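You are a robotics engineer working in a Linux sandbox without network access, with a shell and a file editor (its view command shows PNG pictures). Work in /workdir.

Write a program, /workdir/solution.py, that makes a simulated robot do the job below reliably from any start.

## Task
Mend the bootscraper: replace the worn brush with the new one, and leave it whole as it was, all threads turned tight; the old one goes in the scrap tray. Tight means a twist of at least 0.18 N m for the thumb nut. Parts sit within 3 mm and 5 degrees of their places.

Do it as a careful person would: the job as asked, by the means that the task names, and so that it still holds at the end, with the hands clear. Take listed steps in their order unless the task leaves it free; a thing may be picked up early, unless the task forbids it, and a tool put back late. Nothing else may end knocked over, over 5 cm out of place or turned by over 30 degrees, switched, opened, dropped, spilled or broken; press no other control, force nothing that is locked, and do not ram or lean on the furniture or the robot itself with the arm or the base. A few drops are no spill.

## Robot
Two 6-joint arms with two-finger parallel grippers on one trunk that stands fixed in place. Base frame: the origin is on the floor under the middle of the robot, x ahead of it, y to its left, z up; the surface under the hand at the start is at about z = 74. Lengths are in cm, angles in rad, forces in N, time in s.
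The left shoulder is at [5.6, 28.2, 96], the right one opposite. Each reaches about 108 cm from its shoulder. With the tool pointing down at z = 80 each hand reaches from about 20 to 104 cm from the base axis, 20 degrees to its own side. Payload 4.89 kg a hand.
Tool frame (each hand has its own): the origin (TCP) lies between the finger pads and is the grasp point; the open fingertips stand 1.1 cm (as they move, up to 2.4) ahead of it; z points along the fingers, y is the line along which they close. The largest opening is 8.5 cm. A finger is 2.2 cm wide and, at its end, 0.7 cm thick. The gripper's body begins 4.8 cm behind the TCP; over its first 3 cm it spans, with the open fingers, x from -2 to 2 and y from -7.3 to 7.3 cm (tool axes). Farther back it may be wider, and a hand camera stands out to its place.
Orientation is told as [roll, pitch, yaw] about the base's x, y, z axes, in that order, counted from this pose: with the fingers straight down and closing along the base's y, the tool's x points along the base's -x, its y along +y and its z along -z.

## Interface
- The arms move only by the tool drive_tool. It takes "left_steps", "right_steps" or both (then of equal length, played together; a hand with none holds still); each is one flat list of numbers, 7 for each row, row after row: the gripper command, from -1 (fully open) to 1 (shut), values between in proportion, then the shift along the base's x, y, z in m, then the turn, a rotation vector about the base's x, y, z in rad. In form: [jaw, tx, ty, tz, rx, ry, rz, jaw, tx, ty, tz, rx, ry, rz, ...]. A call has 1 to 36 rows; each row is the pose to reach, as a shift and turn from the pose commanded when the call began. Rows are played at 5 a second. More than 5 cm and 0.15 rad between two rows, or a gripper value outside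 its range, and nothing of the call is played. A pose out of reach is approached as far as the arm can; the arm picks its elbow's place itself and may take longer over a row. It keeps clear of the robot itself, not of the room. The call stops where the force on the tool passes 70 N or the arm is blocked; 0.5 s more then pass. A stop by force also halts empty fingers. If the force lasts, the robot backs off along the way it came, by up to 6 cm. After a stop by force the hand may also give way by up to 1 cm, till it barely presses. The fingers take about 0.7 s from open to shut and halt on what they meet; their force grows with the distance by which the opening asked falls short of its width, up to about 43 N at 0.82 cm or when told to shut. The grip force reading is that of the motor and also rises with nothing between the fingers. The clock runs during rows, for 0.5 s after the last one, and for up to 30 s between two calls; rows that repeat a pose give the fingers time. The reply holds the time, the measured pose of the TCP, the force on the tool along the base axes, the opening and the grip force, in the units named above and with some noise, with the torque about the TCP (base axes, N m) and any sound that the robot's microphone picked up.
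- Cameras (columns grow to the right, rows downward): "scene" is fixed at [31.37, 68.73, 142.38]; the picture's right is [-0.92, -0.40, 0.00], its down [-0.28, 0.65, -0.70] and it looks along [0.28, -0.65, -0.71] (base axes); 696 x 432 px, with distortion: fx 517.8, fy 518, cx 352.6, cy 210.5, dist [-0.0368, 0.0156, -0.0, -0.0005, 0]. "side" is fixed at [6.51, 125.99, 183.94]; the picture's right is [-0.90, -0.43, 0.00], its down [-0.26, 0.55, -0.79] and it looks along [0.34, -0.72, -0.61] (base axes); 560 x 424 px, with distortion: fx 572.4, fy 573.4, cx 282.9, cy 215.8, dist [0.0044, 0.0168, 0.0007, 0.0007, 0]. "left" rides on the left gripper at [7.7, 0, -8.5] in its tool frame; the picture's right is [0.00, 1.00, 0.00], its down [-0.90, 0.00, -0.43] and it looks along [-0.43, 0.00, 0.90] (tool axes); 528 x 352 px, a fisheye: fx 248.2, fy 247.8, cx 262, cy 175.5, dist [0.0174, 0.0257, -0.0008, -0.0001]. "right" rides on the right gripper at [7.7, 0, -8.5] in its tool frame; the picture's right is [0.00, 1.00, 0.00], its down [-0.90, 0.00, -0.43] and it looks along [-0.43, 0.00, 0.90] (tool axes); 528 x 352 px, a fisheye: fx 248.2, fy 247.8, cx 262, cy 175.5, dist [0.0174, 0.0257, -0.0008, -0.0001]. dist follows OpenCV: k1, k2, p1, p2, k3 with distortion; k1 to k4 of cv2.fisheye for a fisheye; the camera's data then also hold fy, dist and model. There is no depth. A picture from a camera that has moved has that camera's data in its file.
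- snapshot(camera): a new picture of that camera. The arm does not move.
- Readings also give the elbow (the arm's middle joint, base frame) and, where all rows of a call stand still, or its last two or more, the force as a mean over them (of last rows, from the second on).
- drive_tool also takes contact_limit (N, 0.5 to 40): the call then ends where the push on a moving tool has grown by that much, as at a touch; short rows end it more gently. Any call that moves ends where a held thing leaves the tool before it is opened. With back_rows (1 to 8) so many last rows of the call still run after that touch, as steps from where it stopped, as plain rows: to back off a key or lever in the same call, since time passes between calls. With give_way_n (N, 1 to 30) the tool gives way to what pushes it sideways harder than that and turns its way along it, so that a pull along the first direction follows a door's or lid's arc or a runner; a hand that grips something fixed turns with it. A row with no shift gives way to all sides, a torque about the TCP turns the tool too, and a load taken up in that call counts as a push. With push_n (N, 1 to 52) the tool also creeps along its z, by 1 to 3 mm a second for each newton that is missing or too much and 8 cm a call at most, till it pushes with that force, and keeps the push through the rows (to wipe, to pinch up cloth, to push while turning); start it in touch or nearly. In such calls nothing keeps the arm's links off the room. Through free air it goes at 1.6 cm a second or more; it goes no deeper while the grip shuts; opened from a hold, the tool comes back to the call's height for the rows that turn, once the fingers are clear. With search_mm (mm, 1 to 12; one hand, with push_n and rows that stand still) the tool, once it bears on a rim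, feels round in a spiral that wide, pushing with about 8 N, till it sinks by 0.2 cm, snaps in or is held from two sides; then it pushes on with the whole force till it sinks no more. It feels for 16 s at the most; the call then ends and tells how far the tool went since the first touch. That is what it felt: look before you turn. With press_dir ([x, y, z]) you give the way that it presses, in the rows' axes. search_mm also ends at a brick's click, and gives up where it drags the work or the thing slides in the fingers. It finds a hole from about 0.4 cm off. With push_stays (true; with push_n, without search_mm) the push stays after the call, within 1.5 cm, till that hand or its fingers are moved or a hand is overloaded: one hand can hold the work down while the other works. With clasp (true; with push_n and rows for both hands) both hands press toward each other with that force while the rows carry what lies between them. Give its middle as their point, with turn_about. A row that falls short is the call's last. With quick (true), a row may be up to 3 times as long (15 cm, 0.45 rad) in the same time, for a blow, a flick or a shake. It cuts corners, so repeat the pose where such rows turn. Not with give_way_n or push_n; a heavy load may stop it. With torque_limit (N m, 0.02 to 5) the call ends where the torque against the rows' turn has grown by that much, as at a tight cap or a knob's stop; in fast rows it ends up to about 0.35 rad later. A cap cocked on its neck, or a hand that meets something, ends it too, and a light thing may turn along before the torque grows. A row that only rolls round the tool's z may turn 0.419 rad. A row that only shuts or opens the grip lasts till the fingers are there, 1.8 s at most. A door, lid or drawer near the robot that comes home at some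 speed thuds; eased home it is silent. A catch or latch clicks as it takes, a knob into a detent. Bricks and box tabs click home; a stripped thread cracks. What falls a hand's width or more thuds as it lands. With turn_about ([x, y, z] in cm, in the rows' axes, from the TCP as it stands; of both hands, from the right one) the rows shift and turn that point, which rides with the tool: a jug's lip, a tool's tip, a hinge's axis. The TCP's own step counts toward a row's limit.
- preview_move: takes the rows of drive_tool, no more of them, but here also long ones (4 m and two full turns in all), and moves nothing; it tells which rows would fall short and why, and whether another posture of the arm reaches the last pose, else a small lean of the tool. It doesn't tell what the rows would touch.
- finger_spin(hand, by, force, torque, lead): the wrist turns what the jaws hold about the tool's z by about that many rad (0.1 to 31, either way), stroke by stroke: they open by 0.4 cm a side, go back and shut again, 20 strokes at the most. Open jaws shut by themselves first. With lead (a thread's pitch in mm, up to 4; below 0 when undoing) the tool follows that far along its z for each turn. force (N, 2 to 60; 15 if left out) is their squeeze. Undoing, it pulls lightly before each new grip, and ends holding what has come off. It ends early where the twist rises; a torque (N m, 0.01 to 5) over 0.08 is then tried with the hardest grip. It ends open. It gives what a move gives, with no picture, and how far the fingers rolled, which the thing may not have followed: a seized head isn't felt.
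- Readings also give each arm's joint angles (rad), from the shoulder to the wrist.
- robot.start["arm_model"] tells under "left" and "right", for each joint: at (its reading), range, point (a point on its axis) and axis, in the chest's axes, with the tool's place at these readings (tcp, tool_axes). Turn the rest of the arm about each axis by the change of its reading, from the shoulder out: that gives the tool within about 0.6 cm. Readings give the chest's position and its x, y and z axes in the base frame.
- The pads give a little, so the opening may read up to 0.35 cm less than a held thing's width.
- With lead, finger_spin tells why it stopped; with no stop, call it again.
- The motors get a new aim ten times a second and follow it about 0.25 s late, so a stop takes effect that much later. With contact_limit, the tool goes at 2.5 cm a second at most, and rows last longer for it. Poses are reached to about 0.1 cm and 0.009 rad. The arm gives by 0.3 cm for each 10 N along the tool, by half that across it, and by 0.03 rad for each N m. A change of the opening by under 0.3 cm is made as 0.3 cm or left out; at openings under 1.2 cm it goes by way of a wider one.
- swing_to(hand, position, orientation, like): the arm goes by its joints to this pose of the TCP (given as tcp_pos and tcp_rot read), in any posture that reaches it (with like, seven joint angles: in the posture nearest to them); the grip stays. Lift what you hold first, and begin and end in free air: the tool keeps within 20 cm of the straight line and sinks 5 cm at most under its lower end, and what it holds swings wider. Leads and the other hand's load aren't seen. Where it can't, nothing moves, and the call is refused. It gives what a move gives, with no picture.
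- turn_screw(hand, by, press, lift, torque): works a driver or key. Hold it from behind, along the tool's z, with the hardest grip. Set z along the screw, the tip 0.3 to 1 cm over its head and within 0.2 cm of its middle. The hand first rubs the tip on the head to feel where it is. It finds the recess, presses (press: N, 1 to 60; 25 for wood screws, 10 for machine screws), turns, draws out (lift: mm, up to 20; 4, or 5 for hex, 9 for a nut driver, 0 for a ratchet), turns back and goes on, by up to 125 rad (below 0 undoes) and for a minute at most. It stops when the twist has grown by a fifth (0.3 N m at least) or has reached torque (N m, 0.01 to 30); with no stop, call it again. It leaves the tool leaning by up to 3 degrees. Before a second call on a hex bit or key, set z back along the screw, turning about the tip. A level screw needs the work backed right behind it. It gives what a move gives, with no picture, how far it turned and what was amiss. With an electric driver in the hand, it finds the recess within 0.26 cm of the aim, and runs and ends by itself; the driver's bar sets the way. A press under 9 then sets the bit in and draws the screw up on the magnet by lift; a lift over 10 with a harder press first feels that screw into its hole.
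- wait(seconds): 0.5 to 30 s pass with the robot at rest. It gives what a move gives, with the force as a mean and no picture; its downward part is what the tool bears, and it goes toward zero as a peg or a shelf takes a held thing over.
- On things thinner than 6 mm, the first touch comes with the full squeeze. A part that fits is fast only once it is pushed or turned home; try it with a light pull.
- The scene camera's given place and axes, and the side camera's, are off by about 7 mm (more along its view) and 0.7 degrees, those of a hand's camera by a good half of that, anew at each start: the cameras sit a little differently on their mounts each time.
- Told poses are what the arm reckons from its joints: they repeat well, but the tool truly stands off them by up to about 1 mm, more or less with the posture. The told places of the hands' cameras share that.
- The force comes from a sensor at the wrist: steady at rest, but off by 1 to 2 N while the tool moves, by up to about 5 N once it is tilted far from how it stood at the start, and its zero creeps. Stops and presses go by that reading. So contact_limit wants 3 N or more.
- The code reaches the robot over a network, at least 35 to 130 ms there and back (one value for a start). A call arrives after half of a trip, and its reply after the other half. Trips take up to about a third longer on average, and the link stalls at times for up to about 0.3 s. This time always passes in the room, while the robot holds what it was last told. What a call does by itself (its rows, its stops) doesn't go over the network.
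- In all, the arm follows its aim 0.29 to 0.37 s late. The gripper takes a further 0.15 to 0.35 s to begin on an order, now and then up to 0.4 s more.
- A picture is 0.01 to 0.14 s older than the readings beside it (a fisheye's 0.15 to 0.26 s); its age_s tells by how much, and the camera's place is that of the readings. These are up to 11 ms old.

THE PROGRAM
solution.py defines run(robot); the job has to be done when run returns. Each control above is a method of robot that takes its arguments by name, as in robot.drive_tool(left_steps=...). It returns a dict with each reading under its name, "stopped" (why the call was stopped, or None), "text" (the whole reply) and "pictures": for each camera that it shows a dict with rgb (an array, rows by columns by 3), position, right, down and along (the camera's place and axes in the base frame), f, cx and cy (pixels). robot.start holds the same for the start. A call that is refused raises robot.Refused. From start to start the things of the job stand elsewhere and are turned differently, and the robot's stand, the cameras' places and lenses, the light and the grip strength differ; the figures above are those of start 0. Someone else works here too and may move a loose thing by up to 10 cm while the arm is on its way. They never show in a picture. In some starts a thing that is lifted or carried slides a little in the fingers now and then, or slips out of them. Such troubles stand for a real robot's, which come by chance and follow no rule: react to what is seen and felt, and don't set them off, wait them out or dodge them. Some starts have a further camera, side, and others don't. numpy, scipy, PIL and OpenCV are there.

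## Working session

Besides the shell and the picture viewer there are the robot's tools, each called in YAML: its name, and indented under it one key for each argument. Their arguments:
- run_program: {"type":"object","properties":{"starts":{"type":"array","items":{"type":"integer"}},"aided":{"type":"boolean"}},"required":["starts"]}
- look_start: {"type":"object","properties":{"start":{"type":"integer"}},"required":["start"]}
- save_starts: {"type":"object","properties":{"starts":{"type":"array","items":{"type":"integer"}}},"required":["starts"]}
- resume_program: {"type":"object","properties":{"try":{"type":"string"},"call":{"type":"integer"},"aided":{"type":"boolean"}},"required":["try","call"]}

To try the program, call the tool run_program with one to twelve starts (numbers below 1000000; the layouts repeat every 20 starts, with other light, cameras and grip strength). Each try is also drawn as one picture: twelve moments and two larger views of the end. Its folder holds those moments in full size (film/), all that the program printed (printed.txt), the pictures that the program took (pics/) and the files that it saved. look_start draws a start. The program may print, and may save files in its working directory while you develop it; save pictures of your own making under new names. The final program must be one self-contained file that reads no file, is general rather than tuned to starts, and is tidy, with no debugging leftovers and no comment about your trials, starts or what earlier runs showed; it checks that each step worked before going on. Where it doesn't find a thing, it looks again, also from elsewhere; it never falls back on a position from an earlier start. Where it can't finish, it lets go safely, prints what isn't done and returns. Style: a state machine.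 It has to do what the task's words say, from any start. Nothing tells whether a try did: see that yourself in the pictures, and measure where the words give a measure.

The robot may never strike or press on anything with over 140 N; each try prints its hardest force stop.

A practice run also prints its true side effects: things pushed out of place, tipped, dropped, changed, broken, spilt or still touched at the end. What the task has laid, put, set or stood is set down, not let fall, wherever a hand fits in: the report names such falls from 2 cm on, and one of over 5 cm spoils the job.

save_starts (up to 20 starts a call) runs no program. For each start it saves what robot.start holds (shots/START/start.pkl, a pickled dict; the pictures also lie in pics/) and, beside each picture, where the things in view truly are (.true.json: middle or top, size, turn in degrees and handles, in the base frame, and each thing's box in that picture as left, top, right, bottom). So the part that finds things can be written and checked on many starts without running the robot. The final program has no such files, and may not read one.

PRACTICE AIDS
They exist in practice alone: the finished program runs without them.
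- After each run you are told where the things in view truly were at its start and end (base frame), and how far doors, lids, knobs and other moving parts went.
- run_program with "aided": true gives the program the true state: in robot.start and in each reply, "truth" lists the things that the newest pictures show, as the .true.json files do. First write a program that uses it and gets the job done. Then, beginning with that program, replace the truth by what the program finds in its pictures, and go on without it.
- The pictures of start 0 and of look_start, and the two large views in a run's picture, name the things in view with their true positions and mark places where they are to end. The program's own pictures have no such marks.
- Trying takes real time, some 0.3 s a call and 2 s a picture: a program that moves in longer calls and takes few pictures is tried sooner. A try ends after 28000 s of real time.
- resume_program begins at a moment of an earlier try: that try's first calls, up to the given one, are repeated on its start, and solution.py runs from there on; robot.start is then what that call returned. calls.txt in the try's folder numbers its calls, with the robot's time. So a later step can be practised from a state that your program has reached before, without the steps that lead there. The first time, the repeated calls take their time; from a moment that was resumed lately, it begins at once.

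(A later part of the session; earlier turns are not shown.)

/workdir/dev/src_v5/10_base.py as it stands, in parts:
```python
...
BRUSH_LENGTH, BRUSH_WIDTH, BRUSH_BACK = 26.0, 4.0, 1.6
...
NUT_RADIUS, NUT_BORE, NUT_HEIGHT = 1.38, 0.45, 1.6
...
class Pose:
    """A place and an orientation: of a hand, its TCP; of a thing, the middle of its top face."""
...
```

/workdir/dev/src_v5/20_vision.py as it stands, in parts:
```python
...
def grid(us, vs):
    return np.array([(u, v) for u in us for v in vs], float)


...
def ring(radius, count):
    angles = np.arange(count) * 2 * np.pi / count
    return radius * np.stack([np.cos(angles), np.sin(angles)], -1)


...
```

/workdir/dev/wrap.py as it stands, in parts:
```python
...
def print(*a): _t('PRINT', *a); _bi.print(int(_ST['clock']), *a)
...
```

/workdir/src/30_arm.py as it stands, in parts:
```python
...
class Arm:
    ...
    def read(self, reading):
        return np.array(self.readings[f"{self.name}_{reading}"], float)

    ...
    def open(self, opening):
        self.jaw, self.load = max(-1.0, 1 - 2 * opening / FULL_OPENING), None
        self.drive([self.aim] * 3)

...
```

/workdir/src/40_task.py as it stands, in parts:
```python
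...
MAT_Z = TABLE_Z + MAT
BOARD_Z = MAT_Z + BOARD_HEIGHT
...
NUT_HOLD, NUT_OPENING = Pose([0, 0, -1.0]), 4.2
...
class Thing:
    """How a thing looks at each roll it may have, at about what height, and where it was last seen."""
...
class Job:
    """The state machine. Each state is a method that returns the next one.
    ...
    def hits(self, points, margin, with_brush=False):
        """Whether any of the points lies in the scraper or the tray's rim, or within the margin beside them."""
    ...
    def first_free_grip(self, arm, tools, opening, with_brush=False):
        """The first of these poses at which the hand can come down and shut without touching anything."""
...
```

```bash
cd /workdir && cat src/10_base.py; cat dev/wrap.py dev/inject2.py dev/mkresume.py
```

```text
"""Mend the bootscraper: swap its worn brush for the new one.

A state machine. The hand cameras find the parts by their colours and
outlines, and calibrate their own mounts on the scraper's board. Every state
checks its result and names the next state. Lengths are in cm, angles in rad.
"""
from collections import Counter, namedtuple
from itertools import cycle
from operator import attrgetter, itemgetter

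import cv2
import numpy as np
from scipy.optimize import least_squares
from scipy.spatial.transform import Rotation

# The kit's measures.
TABLE_Z = 74.0
MAT = 0.6
BOARD_LENGTH, BOARD_WIDTH, BOARD_HEIGHT, BOARD_BEVEL = 30.0, 18.0, 2.0, 0.17
WALL_END, WALL_INSIDE, WALL_OUTSIDE, WALL_HEIGHT = 6.3, 4.6, 8.6, 8.5
HOLE_AT, HOLE_RADIUS = 11.5, 0.475
STUD_HEIGHT, PIN_HEIGHT = 2.7, 1.4
BRUSH_LENGTH, BRUSH_WIDTH, BRUSH_BACK = 26.0, 4.0, 1.6
BRISTLE_END, BRISTLE_HEIGHT = 7.0, 2.4
NUT_RADIUS, NUT_BORE, NUT_HEIGHT = 1.38, 0.45, 1.6
NUT_HEAD, COLLAR_RADIUS = 1.0, 0.88
TRAY_LENGTH, TRAY_WIDTH, TRAY_HEIGHT, TRAY_FLOOR = 29.0, 10.5, 2.6, 0.4
THREAD_PITCH_MM = 1.25

# The robot's measures.
TOOL_DOWN = np.diag([-1.0, 1.0, -1.0])
FULL_OPENING = 8.51
WRIST_ABOVE, WRIST_BEHIND, WRIST_ASIDE = 24.2, 10.0, 13.3
ARM_STRETCH, WRIST_RANGE = 80.8, 2.9

UP = np.array([0.0, 0.0, 1.0])


def wrap(angle):
    return (angle + np.pi) % (2 * np.pi) - np.pi


def heading(yaw):
    return np.array([np.cos(yaw), np.sin(yaw), 0.0])


def turn(angles):
    """The rotation matrix of [roll, pitch, yaw]."""
    return Rotation.from_euler("xyz", angles).as_matrix()


def ramp(value, zero, one):
    return np.clip((value - zero) / (one - zero), 0.0, 1.0)


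def at_height(point, z):
    return np.array([point[0], point[1], z])


def apart(a, b):
    """The distance between two points, seen from above."""
    return float(np.hypot(a[0] - b[0], a[1] - b[1]))


def fingertip(opening):
    """How far the fingertips stand ahead of the TCP."""
    return float(np.interp(opening, [0, 2.9, 4.25, 5.9, 8.5],
                           [2.37, 2.34, 2.18, 1.88, 1.05]))


class Pose:
    """A place and an orientation: of a hand, its TCP; of a thing, the middle of its top face."""

    def __init__(self, origin, yaw=0.0, pitch=0.0, roll=0.0):
        self.origin = np.array(origin, float)
        self.yaw, self.pitch, self.roll = float(yaw), float(pitch), float(roll)
        self.axes = turn([roll, pitch, yaw])

    @classmethod
    def from_vector(cls, v):
        return cls(v[:3], v[5], v[4], v[3])

    @classmethod
    def from_axes(cls, origin, axes):
        return cls.from_vector([*origin, *Rotation.from_matrix(axes).as_euler("xyz")])

    @property
    def vector(self):
        return np.array([*self.origin, self.roll, self.pitch, self.yaw])

    @property
    def tilt(self):
        return float(np.arccos(np.clip(self.axes[2, 2], -1, 1)))

    @property
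    def inverse(self):
        return Pose.from_axes(self.to_own([0, 0, 0]), self.axes.T)

    def __matmul__(self, inner):
        """The pose that inner describes in this pose's own frame."""
        return Pose.from_axes(self.to_base(inner.origin), self.axes @ inner.axes)

    def raised(self, height):
        return Pose(self.origin + height * UP, self.yaw, self.pitch, self.roll)

    def levelled(self, z=None):
        return Pose(self.origin if z is None else at_height(self.origin, z), self.yaw)

    def to_base(self, points):
        return self.origin + np.asarray(points, float) @ self.axes.T

    def to_own(self, points):
        return (np.asarray(points, float) - self.origin) @ self.axes

    def reversed(self):
        """The same place, counted from the other end."""
        return Pose(self.origin, wrap(self.yaw + np.pi), -self.pitch, -self.roll)

    def facing(self, yaw):
        """This pose or its reverse, whichever points more nearly along yaw."""
        return self if np.cos(self.yaw - yaw) >= 0 else self.reversed()


def leaning(roll):
    """A brush that is rolled about its length, seen from a flat one with the same middle line and lowest point."""
    rolled = Pose([0, 0, 0], roll=roll)
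    sag = np.abs(rolled.axes[2]) @ [0, BRUSH_WIDTH / 2, BRUSH_BACK / 2]
    return Pose((sag - BRUSH_BACK) * UP, roll=roll) @ Pose(BRUSH_BACK / 2 * UP)


def unrolled(brush):
    return brush @ leaning(brush.roll).inverse


def on_its_side(brush):
    return abs(brush.roll) > 0.9


def flank(brush):
    """The upper flank of a rolled brush, in the brush's own frame."""
    side = np.sign(brush.roll)
    return Pose([0, side * BRUSH_WIDTH / 2, -BRUSH_BACK / 2], roll=-side * np.pi / 2)


def path_through(poses, step, turn_step=0.12):
    """The poses after the first, with as many between them as such steps need."""
    path = []
    for start, end in zip(poses, poses[1:]):
        change = end.vector - start.vector
        count = int(max(np.linalg.norm(change[:3]) / step, np.linalg.norm(change[3:]) / turn_step)) + 1
        path += [Pose.from_vector(start.vector + change * (k + 1) / count) for k in range(count)]
    return path


# ---- dev tracing
import pickle as _pk, traceback as _tb, builtins as _bi, time as _time
_T = open('trace.txt', 'w'); _LOG = []; _ST = {'clock': 0, 'truth': {}, 'job': None}
np.set_printoptions(precision=2, suppress=True, linewidth=250)
def _t(*a): _bi.print('%6.1f' % _ST['clock'], *a, file=_T, flush=True)
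def print(*a): _t('PRINT', *a); _bi.print(int(_ST['clock']), *a)
def _p(p): return '[%.2f %.2f %.2f | %.1f %.1f %.2f]' % (*p.origin, *np.degrees([p.roll, p.pitch, p.yaw]))
Pose.__repr__ = _p
class _Robot:
    def __init__(s, r): s.r = r; s.start = r.start; s.Refused = r.Refused; s.n = 0
    def __getattr__(s, k):
        f = getattr(s.r, k)
        def g(**kw):
            s.n += 1
            rep = f(**kw); _ST['clock'] = rep.get('clock', _ST['clock'])
            h = kw.get('hand') or ('left' if 'left_steps' in kw else 'right')
            if k in ('drive_tool', 'finger_spin'):
                o = ' '.join('%s%s' % (a[:2], b) for a, b in kw.items() if not a.endswith(('steps', 'hand')))
                _t(' #%d' % s.n, k[:5], h[0], len(kw.get(h + '_steps', ())) // 7, o or '', rep[h + '_tcp_pos'], rep[h + '_tcp_rot'], 'F', rep[h + '_force'], 'M', rep[h + '_moment'], 'w', rep[h + '_gripper_width'], rep[h + '_finger_force'], (rep['stopped'] or '').replace('the force on the tool changed by as much as was asked','TOUCH').split('; the commanded')[0][:110], {a: b for a, b in rep.items() if not a.startswith(('left', 'right', 'chest')) and a not in ('text', 'stopped', 'clock', 'truth', 'pictures')} or '')
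            if k == 'snapshot':
                for t in rep.get('truth', []):
                    if 'centre' in t:
                        v = (t['centre'], t['yaw'], t.get('tilt'))
                        if _ST['truth'].get(t['name']) != v: _t('     TRUTH', t['name'], *v)
                        _ST['truth'][t['name']] = v
                _ST['last_truth'] = rep.get('truth')
            return rep
        return g
_look = Arm.look
def _look2(s):
    v = _look(s); _LOG.append(dict(cam=s.name, pic=v.picture, tool=v.tool.vector, width=s.opening, mount=s.camera.mount.copy(), seat=(s.camera.seat, s.camera.seat_axes), mat=s.camera.mat_colour, clock=_ST['clock'], truth=_ST.get('last_truth'), frame=_ST['job'].frame.vector, state=_ST.get('state')))
    _t('  look', len(_LOG) - 1, s.name, v.tool); return v
Arm.look = _look2
_fit = fit; _bf = best_fit; _ST['q'] = 0
def _name(o): return [x for x, y in globals().items() if y is o and x.endswith('OUTLINE')]
def fit(views, outline, guess, *a, **k):
    r = _fit(views, outline, guess, *a, **k); _ST['nf'] = _ST.get('nf', 0) + 1
    if not _ST['q']: _t('    fit', *_name(outline), '%.2f' % r.share, r.pose, 'moved', guess.inverse @ r.pose, '' if r.mount is None else r.mount * [1, 1, 1, 1e3, 1e3, 1e3])
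    return r
def best_fit(view, outline, guesses, *a, **k):
    _ST['q'] = 1; _ST['nf'] = 0; r = _bf(view, outline, guesses, *a, **k); _ST['q'] = 0
    _LOG[-1].setdefault('fits', []).append((_name(outline)[0], r.share, r.pose.vector, [g.vector for g in guesses], a[0]))
    _t('    best', *_name(outline), '%.2f' % r.share, 'n%d' % _ST['nf'], r.pose, 'moved', guesses[0].inverse @ r.pose); return r
_search = search
def search(views, pattern, *a, **k):
    r = _search(views, pattern, *a, **k)
    _t('    search', *[x for x, y in globals().items() if (y is pattern and x.endswith('PATTERN')) or (x.endswith('PATTERNS') and any(p is pattern for p in y.values()))], '%.2f' % r[1], r[0]); return r
def _wrap(name):
    f = getattr(Job, name)
    def g(s, *a, **k):
        if not a and name in _STATES: _ST['state'] = name
        if 'see_' not in name: _t('>>' if name in _STATES else '>', name, *[getattr(x, 'name', x) for x in a if not isinstance(x, (View, list))])
        r = f(s, *a, **k)
        if 'held' in name or 'carry_nut' in name: _t('  hold', s.hold)
        return r
    g.__name__ = name; setattr(Job, name, g)
import inspect as _in
_STATES = [n for n, f in vars(Job).items() if callable(f) and not n.startswith('_') and len(_in.signature(f).parameters) == 1 and n not in ('run', 'straddle_nut', 'nut_rest')]
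for _n, _f in list(vars(Job).items()):
    if _n in _STATES or _n.startswith(('find', 'locate', 'carry', 'pick', 'set_down', 'thread', 'straddle', 'bears_', 'yields_', 'see_held', 'calibrate')): _wrap(_n)
def run(robot):
    try:
        _ST['job'] = Job(_Robot(robot)); _ST['job'].run()
    except Exception:
        _t(_tb.format_exc()); raise
    finally:
        _pk.dump(_LOG, open('log.pkl', 'wb'))


# ---- dev: drop each brush once, near the pegs
_INJ = {}
_drive0 = Arm.drive
def _drive1(s, poses, **o):
    if 'rng' not in _INJ:
        _INJ['rng'] = rng = np.random.default_rng(int(np.asarray(s.robot.start['pictures']['scene']['rgb']).sum()) + _SEED)
        _INJ['plan'] = {k: rng.uniform(*r) for k, r in _PLAN.items()}
        _t('PLAN', _INJ['plan'])
    st = _ST.get('state'); d = _INJ['plan'].get(st); job = _ST['job']
    if s.load is None or d is None or 'push_n' in o or 'torque_limit' in o: return _drive0(s, poses, **o)
    peg = job.frame.to_base([-11.5 if st == 'scrap_worn_brush' else 11.5, 0, 0])
    if 'nut' in st:
        near = [(apart((p @ job.hold).origin, peg) > d) == (st == 'lay_nut_aside') and (p @ job.hold).origin[2] > 81.5 for p in poses]
    else:
        near = [apart((p @ job.hold).origin, peg) < d for p in poses]
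    if not any(near): return _drive0(s, poses, **o)
    del _INJ['plan'][st]
    _drive0(s, poses[:near.index(True) + 1], **o)
    load, s.load, s.jaw = s.load, None, 1 - 2 * (s.load + 0.6) / FULL_OPENING
    _drive0(s, [s.aim] * 2); s.jaw = 1.0; _drive0(s, [s.aim] * 3)
    print('INJECTED', st, (job.frame.inverse @ s.pose @ job.hold))
    s.load = load
    return s.take_readings(s.readings, s.aim)
Arm.drive = _drive1
_SEED = 0
_PLAN = {'scrap_worn_brush': (1.0, 14), 'fit_new_brush': (1.5, 18), 'lay_nut_aside': (0.2, 5.5), 'start_nut': (0.3, 6)}
# python3 dev/mkresume.py RUN CLOCK STATE  -> dev/resume.py (append after wrap.py)
import sys,pickle,re,numpy as np
run,clock,state=sys.argv[1],float(sys.argv[2]),sys.argv[3]
L=pickle.load(open(f'/workdir/runs/{run}/log.pkl','rb'))
am=pickle.load(open('/workdir/shots/0/start.pkl','rb'))['arm_model']
cams={}; frame=None; poses={}
for e in L:
    if e['clock']>clock: break
    cams[e['cam']]=dict(mount=e['mount'].tolist(),seat=[np.asarray(x).tolist() for x in e['seat']],mat=e['mat'].tolist()); frame=e['frame'].tolist()
    for t in e['truth'] or []:
        if 'centre' in t: poses[t['name']]=(t['centre'],t['yaw'])
    for f in e.get('fits',[]):
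        if f[0]=='TRAY_OUTLINE' and f[1]>0.7: poses['scrap tray']=(f[2][:3].tolist(),float(np.degrees(f[2][5])))
        if f[0]=='NUT_OUTLINE' and f[1]>0.7: poses['thumb nut']=(f[2][:3].tolist(),0.0)
open('/workdir/dev/resume.py','w').write(f'''

_R = {dict(cams=cams,frame=frame,poses=poses,state=state,am={k:dict(point=np.asarray(v['point']).tolist()) for k,v in am.items()})!r}
_init0 = Job.__init__
def _init1(s, robot):
    st = dict(robot.wait(seconds=0.5)); st['arm_model'] = _R['am']
    st['pictures'] = {{k: robot.snapshot(camera=k)['pictures'][k] for k in ('left', 'right')}}
    robot.start = st
    _init0(s, robot)
    for arm in (s.fitter, s.remover):
        c = _R['cams'][arm.name]; arm.camera.mount = np.array(c['mount']); arm.camera.seat, arm.camera.seat_axes = map(np.array, c['seat']); arm.camera.mat_colour = np.array(c['mat'])
        arm.home = Pose([62, 26 * arm.side, 104])
    s.scraper.pose = Pose.from_vector(_R['frame'])
    for th, n in ((s.tray, 'scrap tray'), (s.worn, 'worn brush'), (s.new, 'new brush'), (s.nut, 'thumb nut')):
        if n in _R['poses']: c, y = _R['poses'][n]; th.pose = Pose([c[0], c[1], th.z], np.radians(y))
    if s.worn.pose is None: s.worn.pose = s.frame @ SEAT
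    if _R['state'] != 'look_at_worn_brush': s.to_do.pop(s.worn)
    s.survey = getattr(s, _R['state'])
    if _STOP: setattr(s, _STOP, lambda: None)
Job.__init__ = _init1
_STOP = {(sys.argv[4] if len(sys.argv)>4 else '')!r}
''')
```

```bash
cd /workdir && cat src/20_vision.py
```

```text
# ---------------------------------------------------------------- pictures

def box_points(x, y, z):
    """Points all over a box, given as three (low, high) ranges."""
    axes = [np.linspace(low, high, 5) for low, high in (x, y, z)]
    return np.stack(np.meshgrid(*axes), -1).reshape(-1, 3)


def gripper_boxes(opening):
    """Boxes round the fingers and the palm, in the tool frame."""
    tip, gap = fingertip(opening), opening / 2
    boxes = [box_points((-2.0, 2.0), (-4.0, 4.0), (-9.0, -4.8))]
    for side in (np.array([1, 1, 1]), np.array([1, -1, 1])):
        boxes += [side * box_points((-1.1, 1.1), (gap, gap + 0.8), (tip - 3.8, tip)),
                  side * box_points((-1.9, 1.9), (gap, gap + 2.8), (tip - 5.5, tip - 3.6)),
                  side * box_points((-1.9, 1.9), (gap / 2, 7.3), (-6.0, tip - 5.5))]
    return boxes


def hand_points(opening):
    """Points all over the gripper, its camera and the line of sight between them, in the frame of the hand's pose."""
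    camera = box_points((5.0, 10.0), (-1.3, 1.3), (-11.0, -7.9))
    return np.vstack([*gripper_boxes(opening), camera, np.linspace((0, 0, -1.0), (7.7, 0, -8.5), 12)]) @ TOOL_DOWN


def wall_boxes(frame):
    """Boxes round the two upright side brushes, in the base frame."""
    return [frame.to_base(box_points((-WALL_END, WALL_END),
                                     (side * WALL_INSIDE, side * WALL_OUTSIDE),
                                     (0.0, WALL_HEIGHT))) for side in (1, -1)]


def told_pose(picture):
    axes = np.array([picture[k] for k in ("right", "down", "along")], float).T
    return np.array(picture["position"], float), Rotation.from_matrix(axes).as_matrix()


class Camera:
    """What is known of one camera: its colour cast, its seat on the hand and that seat's error."""

    def __init__(self, picture, tool=None):
        self.mount = np.zeros(6)
        self.mat_colour = None
        if tool is not None:
            place, axes = told_pose(picture)
            self.seat, self.seat_axes = tool.to_own(place), tool.axes.T @ axes

    @property
    def calibrated(self):
        return bool(self.mount.any())


class View:
    """One picture. For a hand camera, tool is the hand's pose and opening its opening."""

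    def __init__(self, picture, camera, tool=None, opening=None):
        self.picture, self.camera, self.tool = picture, camera, tool
        self.rgb = np.asarray(picture["rgb"], np.float32)
        if tool is None:
            self.told_place, self.told_axes = told_pose(picture)
        else:
            self.told_place, self.told_axes = tool.to_base(camera.seat), tool.axes @ camera.seat_axes
        self.fisheye = picture.get("model") == "fisheye"
        height, width = self.rgb.shape[:2]
        self.clear = np.zeros((height, width), np.float32)
        self.clear[2:-2, 2:-2] = 1
        if self.fisheye:
            rows, columns = np.mgrid[:height, :width]
            self.clear[np.hypot(columns - width / 2, rows - height / 2) > 0.52 * width] = 0
        if tool is not None:
            self.clear *= self.unhidden([tool.to_base(box @ TOOL_DOWN)
                                         for box in gripper_boxes(opening)], 8)
        self.colours = self._classify()

    def place(self, mount=None):
        mount = self.camera.mount if mount is None else mount
        return self.told_place + self.told_axes @ mount[:3]

    def along_sight(self, pose, rise):
        """The pose, raised along the line of sight to it."""
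        sight = self.place() - pose.origin
        return Pose(pose.origin + sight * rise / sight[2], pose.yaw, pose.pitch, pose.roll)

    def project(self, points, mount=None):
        """The pixels of points in the base frame."""
        mount = self.camera.mount if mount is None else mount
        axes = self.told_axes @ Rotation.from_rotvec(mount[3:]).as_matrix()
        x, y, z = np.moveaxis((points - self.place(mount)) @ axes, -1, 0)
        pic = self.picture
        k = pic.get("dist", np.zeros(5))
        if self.fisheye:
            radius = np.hypot(x, y) + 1e-9
            angle = np.arctan2(radius, z)
            scale = angle * np.polyval([k[3], k[2], k[1], k[0], 1], angle ** 2) / radius
            x, y = x * scale, y * scale
        else:
            x, y = (np.clip(c / np.maximum(z, 1e-3), -1.5, 1.5) for c in (x, y))
            r2 = x * x + y * y
            scale = np.polyval([k[4], k[1], k[0], 1], r2)
            x, y = (x * scale + 2 * k[2] * x * y + k[3] * (r2 + 2 * x * x),
                    y * scale + 2 * k[3] * x * y + k[2] * (r2 + 2 * y * y))
        return np.stack([pic["f"] * x + pic["cx"], pic.get("fy", pic["f"]) * y + pic["cy"]], -1)

    def unhidden(self, boxes, margin):
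        """A mask that is 0 where the boxes show, widened by margin pixels."""
        mask = np.ones(self.rgb.shape[:2], np.uint8)
        for box in boxes:
            hull = cv2.convexHull(np.clip(self.project(box), -2000, 2000).astype(np.int32))
            cv2.fillConvexPoly(mask, hull, 0)
            cv2.polylines(mask, [hull], True, 0, 2 * margin)
        return mask.astype(np.float32)

    def hues(self, shade):
        """The picture as two hue channels and its brightness, which counts by shade."""
        return self.rgb @ np.float32([[1.5, 0, shade], [-1.5, 0.9, shade], [0, -0.9, shade]])

    def _classify(self):
        """For each colour of the kit, how well each pixel has it; the mat sets the white point."""
        logs = np.log(cv2.GaussianBlur(self.rgb, (0, 0), 1.0) + 8)
        redness, yellowness = logs[..., 0] - logs[..., 1], logs[..., 1] - logs[..., 2]
        usable = (logs[..., 1] > np.log(58)) & (yellowness > -0.12) & (yellowness < 0.24)
        green = usable & (redness < -0.02) & (self.clear > 0)
        if green.sum() > 1500:
            green &= redness < np.percentile(redness[green], 20) + 0.05
            self.camera.mat_colour = np.median(logs[green], 0)
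        mat = self.camera.mat_colour
        if mat is None:
            mat = np.log([115.0, 135.0, 122.0])
        a = redness - (mat[0] - mat[1])
        b = yellowness - (mat[1] - mat[2])
        light = logs[..., 1] - mat[1]
        warm = ramp(a, 0.26, 0.34) * ramp(a, 0.75, 0.6) * ramp(b, 0.04, 0.11) * ramp(b, 0.52, 0.4)
        grey = ramp(a, 0.08, 0.16) * ramp(a, 0.42, 0.32) * ramp(np.abs(b), 0.18, 0.1)
        yellow = ramp(b, 0.38, 0.55) * ramp(a, 0.8, 0.6)
        glare = ramp(self.rgb[..., :2].min(-1), 228, 245)
        return {"mat": ramp(np.hypot(a, b), 0.16, 0.1),
                "red": ramp(a - b, 0.36, 0.55) * ramp(a, 0.4, 0.55),
                "warm": warm,
                "wood": np.maximum(warm * ramp(light, -0.05, 0.2), 0.7 * glare),
                "yellow": yellow,
                "brass": np.maximum(yellow, glare),
                "any brass": np.maximum(ramp(b + np.maximum(light, 0) / 2, 0.38, 0.55), glare),
                "grey": grey * ramp(light, -1.1, -0.8) * ramp(light, 0.45, 0.25),
                "dark": grey * ramp(light, 0.05, -0.35)}


def sample(image, pixels):
    """The image's values at an array of pixels, 0 outside it."""
    pixels = np.asarray(pixels, np.float32)
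    grid = pixels.reshape(len(pixels), -1, 2)
    values = cv2.remap(image, grid[..., 0].copy(), grid[..., 1].copy(), cv2.INTER_LINEAR)
    return values.reshape(pixels.shape[:-1] + image.shape[2:])


# ------------------------------------------------- finding things by colour
# A pattern is a list of patches: (colour, height over the top face, points).
# A colour with "not " before it must be missing there.

UNSEEN = 0.35


def grid(us, vs):
    return np.array([(u, v) for u in us for v in vs], float)


def level_grid(middle, reach, cell):
    """The points of a square that reaches so many cells from its middle, by rows and columns."""
    offsets = np.arange(-reach, reach + 1) * cell
    return np.stack([*np.meshgrid(offsets, offsets, indexing="ij"), np.zeros((len(offsets),) * 2)], -1) + middle


def ring(radius, count):
    angles = np.arange(count) * 2 * np.pi / count
    return radius * np.stack([np.cos(angles), np.sin(angles)], -1)


def both_ends(colour, height, points):
    return [(colour, height, points), (colour, height, -points)]


def brush_patterns(back, tips, bristles):
    """A brush's patterns by its roll: upright it shows the bristles' tips, on either side their length."""
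    patterns = {0.0: [(tips, 2.0, grid((-6, -4, -2, 0, 2, 4, 6), (-0.9, 0.9))),
                      *both_ends("not " + tips, 2.0, grid((-5, -2.5, 0, 2.5, 5), (3.4,))),
                      *both_ends(back, 0.0, grid((9.5, 10.4, 12.4), (-1.2, 1.2))),
                      ("not " + back, 0.0, np.vstack([grid((-12, -10, 10, 12), (-3.2, 3.2)),
                                                      grid((-14, 14), (-1, 0, 1))]))]}
    for side in (1, -1):
        patterns[side * np.pi / 2] = [(bristles, 2.0, grid((-6, -4, -2, 0, 2, 4, 6), (-1.5 * side, -2.3 * side))),
                                      ("not " + bristles, 2.0, grid((-11, -9, 9, 11), (-2.3 * side,))),
                                      (back, 2.4, grid((-5, -2.5, 0, 2.5, 5), (0,))),
                                      *both_ends(back, 2.4, grid((8, 9.5, 11, 12.2), (0,))),
                                      ("not " + back, 2.4, grid((-12, -8, -4, 0, 4, 8, 12), (1.7 * side,))),
                                      ("not " + back, 2.4, grid((-14.2, 14.2), (0,)))]
    return patterns


FRAME_PATTERN = [*both_ends("red", 7.9, grid((-5, -2.5, 0, 2.5, 5), (5.8,))),
                 *both_ends("warm", 0.0, grid((10, 12, 14.2), (-8.2, -4, 4, 8.2))),
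                 ("not warm", 0.0, np.vstack([grid((-16, 16), (-7, -3, 3, 7)),
                                              grid((-14, -11, 11, 14), (-10, 10))]))]
TRAY_PATTERN = [*both_ends("yellow", -0.5, grid((2, 6, 10, 13.6), (-4.3, -3.2, 3.2, 4.3))),
                *both_ends("not yellow", -0.5, grid((-12, -6, 0, 6, 12), (6.6,))),
                *both_ends("not yellow", -0.5, grid((15.8,), (-3, 0, 3)))]
NEW_BRUSH_PATTERNS = brush_patterns("wood", "red", "red")
WORN_BRUSH_PATTERNS = brush_patterns("grey", "dark", "grey")
ON_MAT_PATTERN = [("mat", 0.0, ring(2.5, 12))]
NUT_PATTERN = [("brass", 0.0, ring(0.95, 10)),
               *both_ends("not brass", 0.0, ring(2.3, 12)[:6])]


def colour_at(views, colour, points):
    """How well the points (rows, columns, 3) show a colour, over all views that see them."""
    total, weight = 0.01 * UNSEEN, 0.01
    for view in views:
        pixels = view.project(points)
        seen = sample(view.clear, pixels)
        value = sample(view.colours[colour.split()[-1]].astype(np.float32), pixels)
        total = total + seen * (1 - value if colour.startswith("not ") else value)
        weight = weight + seen
    return (total / weight).astype(np.float32)


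def match(views, pattern, pose):
    """How well the pattern shows at this pose, from 0 to 1."""
    parts = [colour_at(views, colour, pose.to_base([[(*p, height) for p in points]])).mean()
             for colour, height, points in pattern]
    return float(np.prod(parts) ** (1 / len(parts)))


def search(views, pattern, middle, reach, yaws=np.arange(0, np.pi, np.pi / 60), cell=0.4):
    """The level pose within reach of middle at which the pattern shows best, and its match."""
    inner = int(reach / cell)
    border = int(max(np.linalg.norm(p, axis=1).max() for _, _, p in pattern) / cell) + 2
    plane = level_grid(middle, inner + border, cell)
    maps = {key: cv2.GaussianBlur(colour_at(views, key[0], plane + key[1] * UP), (0, 0), 0.6)
            for key in {patch[:2] for patch in pattern}}
    size, best, best_pose = 2 * inner + 1, -1.0, None
    for yaw in yaws:
        score = np.ones((size, size), np.float32)
        for colour, height, points in pattern:
            cells = np.rint(points @ turn([0, 0, yaw])[:2, :2].T / cell).astype(int) + border
            score *= sum(maps[colour, height][i:i + size, j:j + size] for i, j in cells) / len(cells)
        score = cv2.GaussianBlur(score, (0, 0), 0.8)
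        i, j = np.unravel_index(score.argmax(), score.shape)
        if score[i, j] > best:
            best, best_pose = score[i, j], Pose(plane[i + border, j + border], yaw)
    return best_pose, match(views, pattern, best_pose)


# ------------------------------------------ telling how the nut lies by its shape

# The nut rests upright, on the edges of its head and its collar, on its rim, or upside down.
NUT_TILTS = (0.0, 0.9, np.pi / 2, np.pi)
# Its head and its collar, about the middle of the head.
NUT_PARTS = [np.array([(*p, z) for p in ring(radius, 20) for z in (-NUT_HEAD / 2, end)])
             for radius, end in ((NUT_RADIUS, NUT_HEAD / 2), (COLLAR_RADIUS, NUT_HEAD / 2 - NUT_HEIGHT))]


def silhouette(view, parts, middle, cell, reach):
    """What the convex parts hide of a level grid that reaches so many cells from its middle."""
    mask = np.zeros((2 * reach + 1,) * 2, np.uint8)
    for part in parts:
        sight = view.place() - part
        cells = (part + sight * (middle[2] - part[:, 2:]) / sight[:, 2:] - middle)[:, 1::-1] / cell + reach
        cv2.fillConvexPoly(mask, cv2.convexHull(np.rint(8 * cells).astype(np.int32)), 1, shift=3)
    return mask.astype(np.float32)


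def fit_nut_shape(views, guess, boxes, cell=0.06, reach=42, slack=20):
    """Match the nut's silhouettes to views from all sides. Gives how well they agree, its pose and its tilt.

    The pose is that of an upright nut on the same spot, with the yaw from the head to the collar.
    """
    plane = level_grid(guess.origin, reach + slack, cell)
    brass, seen = [], []
    for view in views:
        pixels = view.project(plane)
        seen.append(sample(view.clear * view.unhidden(boxes, 2), pixels))
        brass.append(seen[-1] * sample(view.colours["any brass"].astype(np.float32), pixels))
    found = []
    for tilt in NUT_TILTS:
        for yaw in np.arange(0, 2 * np.pi, np.pi / 18) if 0 < tilt < np.pi else [guess.yaw]:
            parts = [part @ turn([0, -tilt, yaw]).T for part in NUT_PARTS]
            place = guess.origin - (np.vstack(parts)[:, 2].min() + NUT_HEIGHT) * UP
            shapes = [silhouette(view, [place + part for part in parts], guess.origin, cell, reach) for view in views]
            both, shape = (sum(cv2.matchTemplate(image, mask, cv2.TM_CCORR) for image, mask in zip(images, shapes))
                           for images in (brass, seen))
            overlap = both / (shape + np.sum(brass) - both + 1)
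            i, j = np.unravel_index(overlap.argmax(), overlap.shape)
            found.append((overlap[i, j], Pose(plane[i + reach, j + reach], yaw), tilt))
    return max(found, key=itemgetter(0))


# ------------------------------------------------ measuring things by edges
# An outline is an array of rows [point, outward direction] in the thing's own frame.

def straight_edge(start, end, outward, spacing):
    count = int(np.hypot(*np.subtract(end, start)) / spacing) + 1
    return np.array([(*p, 0, *outward, 0) for p in np.linspace(start, end, count)], float)


def round_edge(middle, radius, count, outward):
    return np.array([(*(middle + radius * d), 0, *(outward * d), 0) for d in ring(1, count)])


def end_outline(length, width, start, corner, spacing):
    """The end of a rectangle's outline, from start on along x and without its corners."""
    x, y = length / 2, width / 2
    return np.vstack([straight_edge((x, corner - y), (x, y - corner), (1, 0), spacing),
                      straight_edge((start, y), (x - corner, y), (0, 1), spacing),
                      straight_edge((start, -y), (x - corner, -y), (0, -1), spacing)])


def with_other_end(outline):
    return np.vstack([outline, outline * [-1, -1, 1, -1, -1, 1]])


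BOARD_OUTLINE = (with_other_end(end_outline(BOARD_LENGTH, BOARD_WIDTH, 7.0, 0.8, 0.4))
                 - [0, 0, BOARD_BEVEL, 0, 0, 0])
TRAY_OUTLINE = with_other_end(end_outline(TRAY_LENGTH, TRAY_WIDTH, 0.5, 1.5, 0.8))
# One end of a brush, about the middle of its hole, with the upper and the lower edges of its back.
END_EDGES = np.vstack([straight_edge((-1.5, -1.65), (-1.5, 1.65), (-1, 0), 0.18),
                       straight_edge((-1.15, 2), (3.0, 2), (0, 1), 0.17),
                       straight_edge((-1.15, -2), (3.0, -2), (0, -1), 0.17)])
HOLE_OUTLINE = round_edge((0, 0), HOLE_RADIUS, 28, -1)
END_OUTLINE = np.vstack([HOLE_OUTLINE, END_EDGES, END_EDGES - [0, 0, BRUSH_BACK, 0, 0, 0]])
END_FACE = np.array([(u, v, 0) for u, v in grid(np.arange(-1, 2.6, 0.35), np.linspace(-1.5, 1.5, 9))
                     if np.hypot(u, v) > 1.0])
HOLE_SHIFTS = np.array([(u, v, 0) for u, v in grid(np.arange(-2, 2, 0.08), np.arange(-1.2, 1.2, 0.08))])
FLANK_EDGES = with_other_end(np.vstack([straight_edge((13, -0.5), (13, 0.5), (1, 0), 0.05),
                                        straight_edge((0.2, 0.8), (12.6, 0.8), (0, 1), 0.4),
                                        straight_edge((0.2, -0.8), (12.6, -0.8), (0, -1), 0.4)]))
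FLANK_OUTLINE = np.vstack([FLANK_EDGES, FLANK_EDGES[np.abs(FLANK_EDGES[:, 0]) > 8] - [0, 0, BRUSH_WIDTH, 0, 0, 0]])
NUT_OUTLINE = np.vstack([round_edge((0, 0), NUT_RADIUS, 40, 1),
                         round_edge((0, 0), NUT_BORE, 20, -1)])


def find_edges(view, hues, mask, outline, pose, mount, span):
    """Look across the outline for colour steps, up to span cm away.

    Gives the outline's points, the pixels of their steps, the directions
    across them, their weights, and how many points were in view.
    """
    points, outward = pose.to_base(outline[:, :3]), outline[:, 3:] @ pose.axes.T
    pixels = view.project(points, mount)
    along = view.project(points + 0.05 * np.cross(pose.axes[:, 2], outward), mount) - pixels
    along /= np.linalg.norm(along, axis=1, keepdims=True) + 1e-9
    across = along[:, ::-1] * [1, -1]
    to_camera = view.place(mount) - points
    distance = np.linalg.norm(to_camera, axis=1)
    spans = np.maximum(span * view.picture["f"] / distance, 1.5)
    steps = np.arange(-np.ceil(spans.max()) - 4, np.ceil(spans.max()) + 4.1, 0.5)
    lines = pixels[:, None] + steps[:, None] * across[:, None]
    profile = sum(sample(hues, lines + shift * along[:, None]) for shift in (-1, 0, 1)) / 3
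    profile = cv2.GaussianBlur(profile, (9, 1), 1.2)
    slope = np.linalg.norm(np.gradient(profile, 0.5, axis=1), axis=2)
    peak = np.zeros_like(slope, bool)
    peak[:, 1:-1] = (slope[:, 1:-1] >= slope[:, :-2]) & (slope[:, 1:-1] > slope[:, 2:])
    merit = slope * peak * (np.abs(steps) <= spans[:, None]) * np.exp(-(steps / spans[:, None]) ** 2)
    rows, best = np.arange(len(points)), np.clip(merit.argmax(1), 1, len(steps) - 2)
    before, top, after = (slope[rows, best + k] for k in (-1, 0, 1))
    shift = steps[best] + 0.25 * (before - after) / np.minimum(before - 2 * top + after, -1e-6)
    # Where a side face shows, so does its lower edge; with a second step so close, either counts less.
    side_shows = np.sum(to_camera * outward, axis=1) > 0
    in_view = (sample(mask, pixels) > 0.99) & (side_shows | (outline[:, 2] > -1))
    found = in_view & (merit[rows, best] > 0) & (top > 3)
    weight = ramp(top, 0, 12) * np.where(side_shows, 0.4, 1.0)
    steps_at = pixels + shift[:, None] * across
    return outline[found, :3], steps_at[found], across[found], weight[found], int(in_view.sum())


# How far a fit may stray from its guess: along and about the thing's own axes.
FLAT = (3.0, 3.0, 1e-3, 1e-4, 1e-4, 0.3)
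UPRIGHT = (3.0, 3.0, 3.0, 0.02, 0.02, 1e-4)
LYING = (1.0, 1.0, 2.0, 0.02, 0.02, 0.05)
TOPPLED = (1.0, 1.0, 2.0, 0.2, 0.05, 0.05)
ALIGNED = (1.0, 1.0, 1.0, 0.02, 0.01, 0.005)
HELD = (1.0, 0.3, 0.5, 0.003, 0.1, 0.003)
MOUNT_SLACK = (0.4, 0.4, 0.4, 0.008, 0.008, 0.008)

Fit = namedtuple("Fit", "share pose mount")
SHARE = attrgetter("share")


def fit(views, outline, guess, slack, spans=(0.7, 0.35, 0.15, 0.08), boxes=(), calibrate=False, shade=0.1):
    """Lay the outline on the views' edges; with calibrate, fit their camera's mount too.

    With little shade, shadows make weak edges, but so do the edges between a thing's own faces.
    The fit's share tells how much of the visible outline lies on an edge.
    """
    images = [(view, view.hues(shade), view.clear * view.unhidden(boxes, 3)) for view in views]
    scales = np.r_[slack, MOUNT_SLACK if calibrate else ()]
    state = np.zeros(len(scales))

    def unpack(x):
        return guess @ Pose.from_vector(x), x[6:] if calibrate else None

    def misses(x):
        pose, mount = unpack(x)
        return np.concatenate([
            np.sum((view.project(pose.to_base(points), mount) - pixels) * across, axis=1)
            for view, (points, pixels, across, _, _) in zip(views, edges)])

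    def costs(x):
        miss = misses(x)
        softened = np.sign(miss) * softness * np.sqrt(np.log1p((miss / softness) ** 2))
        return np.r_[softened * weights / 0.5, x / scales]

    for span in spans:
        edges = [find_edges(*image, outline, *unpack(state), span) for image in images]
        weights = np.concatenate([e[3] for e in edges])
        if len(weights) < 12:
            return Fit(0.0, guess, None)
        softness = max(0.5, 4 * span)
        state = least_squares(costs, state, x_scale=scales, max_nfev=12).x
    return Fit(float(np.sum(np.abs(misses(state)) < 1.0) / sum(e[4] for e in edges)), *unpack(state))


def best_fit(view, outline, guesses, slack, **options):
    """The best of the fits that begin at these guesses; an earlier one wins a close contest."""
    best = None
    for guess in guesses:
        found = fit([view], outline, guess, slack, **options)
        if best is None or found.share > best.share + 0.03:
            best = found
        if best.share > 0.93:
            break
    return best


def hole_contrast(view, pose, shifts):
    """For each shift of a brush's end, how much its hole's rim stands out from the plain face round it."""
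    slopes = np.gradient(cv2.GaussianBlur(view.hues(0.4), (0, 0), 1.0), axis=(0, 1))
    slope = np.linalg.norm(np.concatenate(slopes, -1), axis=-1)
    rim, face = (sample(slope, view.project(pose.to_base(shifts[:, None] + points)))
                 for points in (HOLE_OUTLINE[:, :3], END_FACE))
    return np.median(rim, axis=1) / (np.percentile(face, 80, axis=1) + 0.5)


def fit_from_hole(view, guess, slack):
    """Fit a brush's end beginning from its hole, which no shadow resembles; dim edges count by their brightness."""
    hole = guess @ Pose(HOLE_SHIFTS[hole_contrast(view, guess, HOLE_SHIFTS).argmax()])
    guesses = [view.along_sight(hole, rise * slack[2]) for rise in (0, 0.5, -0.5, 1, -1, 1.5, -1.5, 2)]
    return best_fit(view, END_OUTLINE, guesses, slack, spans=(0.15, 0.08, 0.06), shade=0.7)


def fit_end(view, guesses, slack):
    """The pose of the hole in a brush's end, or None. The guesses are flat, but a fallen brush may be rolled."""
    found = best_fit(view, END_OUTLINE, guesses, slack, spans=(0.45, 0.22, 0.11, 0.06), shade=0.25)
    if found.share < 0.93:
        found = max(found, fit_from_hole(view, guesses[0], slack), key=SHARE)
    if found.share < 0.85:
        free_roll = (*slack[:3], 0.1, *slack[4:])
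        rolled = max((fit_from_hole(view, guesses[0] @ leaning(roll), free_roll)
                      for roll in (0.25, -0.25, 0.55, -0.55, 0.85, -0.85)), key=SHARE)
        if rolled.share > found.share + 0.08:
            found = rolled
    if found.share > 0.65 and hole_contrast(view, found.pose, np.zeros((1, 3)))[0] > 1.25:
        return found.pose
    return None


def fit_flank(view, guesses, slack, least):
    """The pose of a brush that lies on its side, or None."""
    face = flank(guesses[0])
    found = best_fit(view, FLANK_OUTLINE, [guess @ face for guess in guesses], slack,
                     spans=(0.7, 0.45, 0.22, 0.11, 0.06), shade=0.25)
    return found.pose @ face.inverse if found.share > least else None
```

```bash
cd /workdir && cat tr.sh; ./tr.sh 048_start174 740 830 200 | head -60; cat dev/nz.py
```

```text
#!/bin/bash
# tr.sh run t0 t1 : compact trace
awk -v a=$2 -v b=$3 '$1+0>=a && $1+0<=b' runs/$1/trace.txt | sed -E "s/ M \[[^]]*\]//; s/ \{'stopped.*//; s/stopped in row/row/; s/ \((left|right) hand\)//; s/, / /g; s/_OUTLINE//; s/_PATTERN//; s/ +/ /g" | cut -c1-${4:-170}
 741.5 #346 drive r 15 [45.44 -22.06 89.53] [-0.002 0.005 1.013] F [-0.7 0.3 -0.3] w 8.52 0.2 
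 742.6 look 84 right [45.42 -22.06 89.51 | -0.1 0.4 58.10]
 746.3 #349 drive r 15 [44.13 -16.53 89.53] [-0.003 -0.002 -0.559] F [-0.5 -0.1 0.0] w 8.52 0.0 
 747.4 look 85 right [44.13 -16.53 89.53 | -0.2 -0.1 -31.91]
 751.1 #352 drive r 15 [49.6 -15.34 89.48] [-0.002 -0.005 -2.129] F [-1.0 -0.2 -0.1] w 8.52 0.1 
 752.2 look 86 right [49.60 -15.34 89.49 | -0.1 -0.3 -121.93]
 752.2 fit BOARD 0.84 [52.71 -3.75 76.60 | -0.0 0.0 -85.35] moved [0.03 0.01 -0.00 | -0.0 0.0 0.03] 
 752.2 > straddle_nut
 757.0 #355 drive r 17 [48.51 -17.0 89.52] [0.003 -0.004 -0.122] F [-0.2 0.3 -0.1] w 4.24 0.2 
 760.9 #356 drive r 16 [47.54 -18.46 89.49] [0.001 -0.002 1.653] F [-0.6 0.6 -0.5] w 4.24 0.1 
 764.7 #357 drive r 9 co6 [47.53 -18.47 82.18] [0.002 -0.002 1.651] F [-0.8 0.3 0.0] w 4.24 0.0 
 765.8 look 87 right [47.53 -18.47 82.18 | 0.1 -0.1 94.60]
 765.8 search NUT 0.94 [47.42 -19.17 78.20 | 0.0 0.0 94.62]
 765.8 best NUT 0.98 n1 [47.52 -18.39 78.05 | -0.3 -0.1 94.62] moved [0.08 -0.00 -0.15 | -0.3 -0.1 0.00]
 769.0 #360 drive r 12 co5 [47.54 -18.34 79.21] [0.002 -0.002 1.651] F [-0.7 0.3 0.0] w 4.24 0.1 
 769.0 >> start_nut
 770.7 #361 drive r 3 [47.54 -18.34 79.23] [0.002 -0.002 1.651] F [-0.9 0.1 0.2] w 2.68 35.2 
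 770.7 > carry_nut [53.62 -15.18 79.80 | 0.0 -0.0 94.62]
 773.2 #362 drive r 9 co12 [47.5 -18.37 82.89] [0.002 -0.002 1.651] F [-0.6 0.7 -0.7] w 2.68 34.4 
 774.2 TRUTH thumb nut [47.6 -18.6 81.1] -23.0 0
 774.2 look 88 right [47.50 -18.37 82.89 | 0.1 -0.1 94.60]
 774.2 search NUT 0.69 [47.10 -19.17 81.89 | 0.0 0.0 94.60]
 774.2 best NUT 1.00 n1 [47.48 -18.41 81.80 | 0.1 -0.1 94.60] moved [-0.04 0.02 -0.09 | -0.0 0.1 0.00]
 777.6 #365 drive r 7 co6 [52.82 -15.61 82.96] [0.002 -0.002 1.651] F [-0.7 0.0 -0.8] w 2.68 34.5 
 778.9 #366 drive r 2 [52.81 -15.61 82.96] [-0.002 0.007 1.651] F [-0.7 -0.1 -0.3] w 3.28 0.1 
 780.8 #367 drive r 3 [52.81 -15.61 82.96] [-0.002 0.007 1.651] F [-0.7 0.0 -0.4] w 0.0 28.0 
 780.8 PRINT INJECTED start_nut [11.91 -0.87 5.27 | -0.1 0.4 179.98]
 780.8 PRINT start_nut: the right hand lost what it held
 782.5 #368 drive r 3 [52.81 -15.61 82.96] [-0.002 0.007 1.651] F [-0.7 0.1 -0.5] w 1.48 0.0 
 782.5 >> look_at_nut_to_fit
 782.5 > find right nut
 784.0 #369 drive r 4 [52.79 -15.63 89.47] [-0.002 0.007 1.651] F [-0.5 0.0 -0.5] w 1.48 0.1 
 786.1 #370 drive r 4 [53.1 -19.69 99.04] [0.002 0.005 1.651] F [-0.6 0.2 -0.6] w 8.48 0.0 
 787.1 TRUTH thumb nut [59.7 -19.6 75.8] -47.0 46
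 787.1 look 89 right [53.11 -19.69 99.03 | 0.1 0.2 94.60]
 787.1 search NUT 0.29 [52.59 -17.86 78.20 | 0.0 0.0 94.62]
 788.3 #373 drive r 2 [53.1 -19.69 99.03] [0.002 0.003 1.651] F [-0.6 0.4 -0.4] w 8.48 0.1 
 789.4 look 90 right [53.11 -19.69 99.03 | 0.1 0.2 94.60]
 789.4 search NUT 0.99 [59.19 -20.06 78.20 | 0.0 0.0 94.62]
 790.7 #376 drive r 3 [59.52 -24.05 98.98] [-0.004 0.0 1.651] F [-1.2 0.6 -0.3] w 8.48 0.0 
 791.8 look 91 right [59.51 -24.04 98.98 | -0.2 0.0 94.60]
 791.8 search NUT 0.99 [59.79 -20.26 78.20 | 0.0 0.0 94.62]
 791.8 best NUT 0.77 n7 [59.85 -19.69 76.20 | -0.0 -0.0 94.62] moved [-0.19 -0.06 0.00 | -0.0 -0.0 0.00]
 794.7 #379 drive r 9 [63.03 -21.77 89.5] [0.0 0.0 2.524] F [-0.7 0.3 0.1] w 8.48 0.1 
 795.8 look 92 right [63.02 -21.78 89.50 | 0.0 0.0 144.61]
 799.5 #382 drive r 15 [57.44 -22.75 89.5] [-0.007 0.0 0.949] F [-0.6 0.6 -0.2] w 8.48 0.0 
 800.6 look 93 right [57.44 -22.75 89.49 | -0.3 0.0 54.43]
 804.3 #385 drive r 15 [56.53 -17.14 89.52] [-0.002 -0.002 -0.616] F [-0.8 -0.1 -0.5] w 8.48 0.0 
 805.4 look 94 right [56.54 -17.15 89.54 | -0.1 -0.1 -35.18]
 809.2 #388 drive r 15 [62.13 -16.24 89.49] [0.002 -0.003 -2.189] F [-1.2 0.0 -0.5] w 8.48 0.1 
 810.2 look 95 right [62.13 -16.25 89.50 | 0.1 -0.1 -125.42]
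 810.2 fit BOARD 1.00 [52.72 -3.63 76.60 | -0.0 0.0 -85.40] moved [-0.08 0.03 -0.00 | -0.0 -0.0 -0.02] 
 810.2 > straddle_nut
 810.2 PRINT look_at_nut_to_fit: there is no room for a grip
 810.2 >> look_at_nut_to_fit
 810.2 > find right nut
 815.0 #391 drive r 17 [56.05 -18.22 99.0] [0.003 0.002 -0.351] F [-0.6 0.3 -0.3] w 8.48 0.0 
 816.1 look 96 right [56.05 -18.21 98.98 | 0.2 0.1 -20.23]
 816.1 search NUT 0.96 [58.84 -19.36 78.20 | 0.0 0.0 94.62]
 820.5 #394 drive r 18 [59.12 -23.33 98.99] [0.003 0.005 1.647] F [-0.6 0.4 0.2] w 8.48 0.0 
from lib import *
ims=[]
for a in sys.argv[1:]:
    run,ii=a.split(':'); L=load(run)
    for i in ii.split(','):
        e=L[int(i)]; v=view_of(e); t=truth(e,'thumb nut')
        if t is None: print('no nut',a,i); continue
        c=np.array(t['centre']); x,y=v.project(c); r=int(2.6*v.picture['f']/np.linalg.norm(v.place()-c))
        im=cv2.getRectSubPix(np.asarray(e['pic']['rgb'])[...,::-1].astype(np.uint8),(2*r,2*r),(float(x),float(y)))
        im=cv2.resize(im,(360,360),interpolation=cv2.INTER_CUBIC); cv2.putText(im,'%s %s'%(run,i),(4,14),0,.5,(0,255,0),1); cv2.putText(im,'%s %s %s'%(t['centre'],t['yaw'],t.get('tilt')),(4,350),0,.5,(0,255,0),1); ims.append(im)
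mont(ims,'/workdir/v/a.png',4,1)
```

```bash
cd /workdir && for r in runs/03[34]_* runs/021_* runs/018_*; do [ -f $r/printed.txt ] && grep -H "lost what" $r/printed.txt; done | sed 's/runs.//' | head -60
```

```text
033_start135/printed.txt:364 scrap_worn_brush: the left hand lost what it held
021_start115/printed.txt:451 fit_new_brush: the right hand lost what it held
021_start122/printed.txt:337 lay_nut_aside: the right hand lost what it held
018_start102/printed.txt:570 fit_new_brush: the right hand lost what it held
018_start108/printed.txt:461 scrap_worn_brush: the left hand lost what it held
```

```bash
cd /workdir && cp -r src dev/src_v6 && cat dev/ed.py dev/nutlab.py && cat > /tmp/map.py <<'EOF'
import sys; sys.path.insert(0,'/workdir')
import glob, numpy as np
exec('\n'.join(open(f).read() for f in sorted(glob.glob('/workdir/src/*.py'))))
class A:
    def reaches(s,p): return True
j=Job.__new__(Job); j.scraper=Thing('s',0,0,0); j.scraper.pose=Pose([0,0,BOARD_Z]); j.tray=Thing('t',0,0,0)
yaws=np.pi+np.array(sorted(np.arange(-12,12)*np.pi/12,key=abs))
for v in np.arange(0,12.1,0.75):
    row=''
    for u in np.arange(5,19.1,0.5):
        z=BOARD_Z+BRUSH_BACK if (u<13 and v<2) else BOARD_Z if (u<15 and v<9) else MAT_Z
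        n=np.array([u,v,z+NUT_HEIGHT])
        pts=np.array([(*p,0) for p in ring(1.3,12)])+n-[0,0,0.8]
        if j.hits(pts,0,True): row+=' '; continue
        tools=[Pose(n,y)@Pose([x,yy,0])@NUT_HOLD.inverse for x,yy in grid((0,.6,-.6),(0,.35,-.35)) for y in yaws]
        try: j.first_free_grip(A(),tools,NUT_OPENING,True); row+='.'
        except Setback:
            tools=[Pose(n,y)@Pose([x,0,2.37]) for x in (0,-0.8) for y in yaws]
            try: j.first_free_grip(A(),tools,1.5,True); row+='d'
            except Setback: row+='X'
    print('%5.2f'%v,row)
print('u from 5 step .5')
EOF
time python3 /tmp/map.py
```

```text
def edit(p,pairs):
    s=open(p).read()
    for a,b in pairs:
        assert s.count(a)==1,(s.count(a),a)
        s=s.replace(a,b)
    open(p,'w').write(s)


# ---- dev: tip the nut over on purpose, then let the program right it; ends before the brushes
_LAB = {'n': 0, 'flip': False}
_shape0 = fit_nut_shape
def fit_nut_shape(views, guess, boxes):
    r = _shape0(views, guess, boxes); _LOG[-1]['shape'] = (guess.vector, r[0], r[1].vector, r[2]); _t('    shape', '%.2f' % r[0], r[1], 'tilt %.0f' % np.degrees(r[2]))
    t = [x for x in _ST['last_truth'] or [] if x['name'] == 'thumb nut']
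    print('shape %.2f tilt %.0f' % (r[0], np.degrees(r[2])), 'true', *([t[0].get('tilt', 0), np.round(_ST['job'].frame.to_own(t[0]['centre']), 1)] if t else []))
    _LAB['k'] = _LAB.get('k', 0) + 1
    if _LAB['k'] > 14: raise SystemExit
    if _LAB['flip'] and 0 < r[2] < 3:
        _LAB['flip'] = False; print('FLIP'); return r[0], r[1].reversed(), r[2]
    return r
def _topple(s):
    if 'rng' not in _LAB: _LAB['rng'] = np.random.default_rng(int(np.asarray(s.robot.start['pictures']['right']['rgb']).sum()))
    _LAB['n'] += 1; rng = _LAB['rng']; s.wary = True
    if _LAB['n'] > _CYCLES: return None
    arm = s.fitter; s.nut_tilt = np.pi; keep = NUT_SLANTS[0]
    NUT_SLANTS[0] = Pose([0, 0, 0], 0, -0.6) @ Pose(0.45 * UP)
    try: s.straddle_nut()
    finally: NUT_SLANTS[0] = keep
    arm.grip(2 * NUT_RADIUS)
    place = s.nut_rest().reversed() @ Pose([rng.uniform(-0.5, 0.8), rng.uniform(-0.8, 0.8), 0], -rng.uniform(-0.2, 1.0))
    s.carry_nut(place)
    tipped = Pose(place.origin, place.yaw, rng.uniform(0.7, 0.96))
    arm.move(tipped.raised(2.5) @ s.hold.inverse, step=1.0)
    s.set_down(arm, s.nut, tipped); arm.move(arm.aim @ Pose(4 * UP), step=0.5)
    print('TOPPLED'); _LAB['flip'] = _LAB['n'] == 2
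    return s.look_at_nut_to_remove
_topple.__name__ = 'topple'; Job.look_at_worn_brush = _topple
VISITS_ALLOWED = 14
_CYCLES = 2
 0.00        ...  ...    .   ......
 0.75        ...   .     .   ......
 1.50        .....   .   .   ......
 2.25                    .   ......
 3.00                   ..   ......
 3.75     Xdddddd.........   ......
 4.50      ddddd..........   ......
 5.25       d.............   ......
 6.00       ..............   ......
 6.75       ..............   ......
 7.50       ..............   ......
 8.25       ..............   ......
 9.00                        ......
 9.75                       .......
10.50 .............................
11.25 .............................
12.00 .............................
u from 5 step .5
real	0m16.300s
user	0m15.778s
sys	0m0.162s
```

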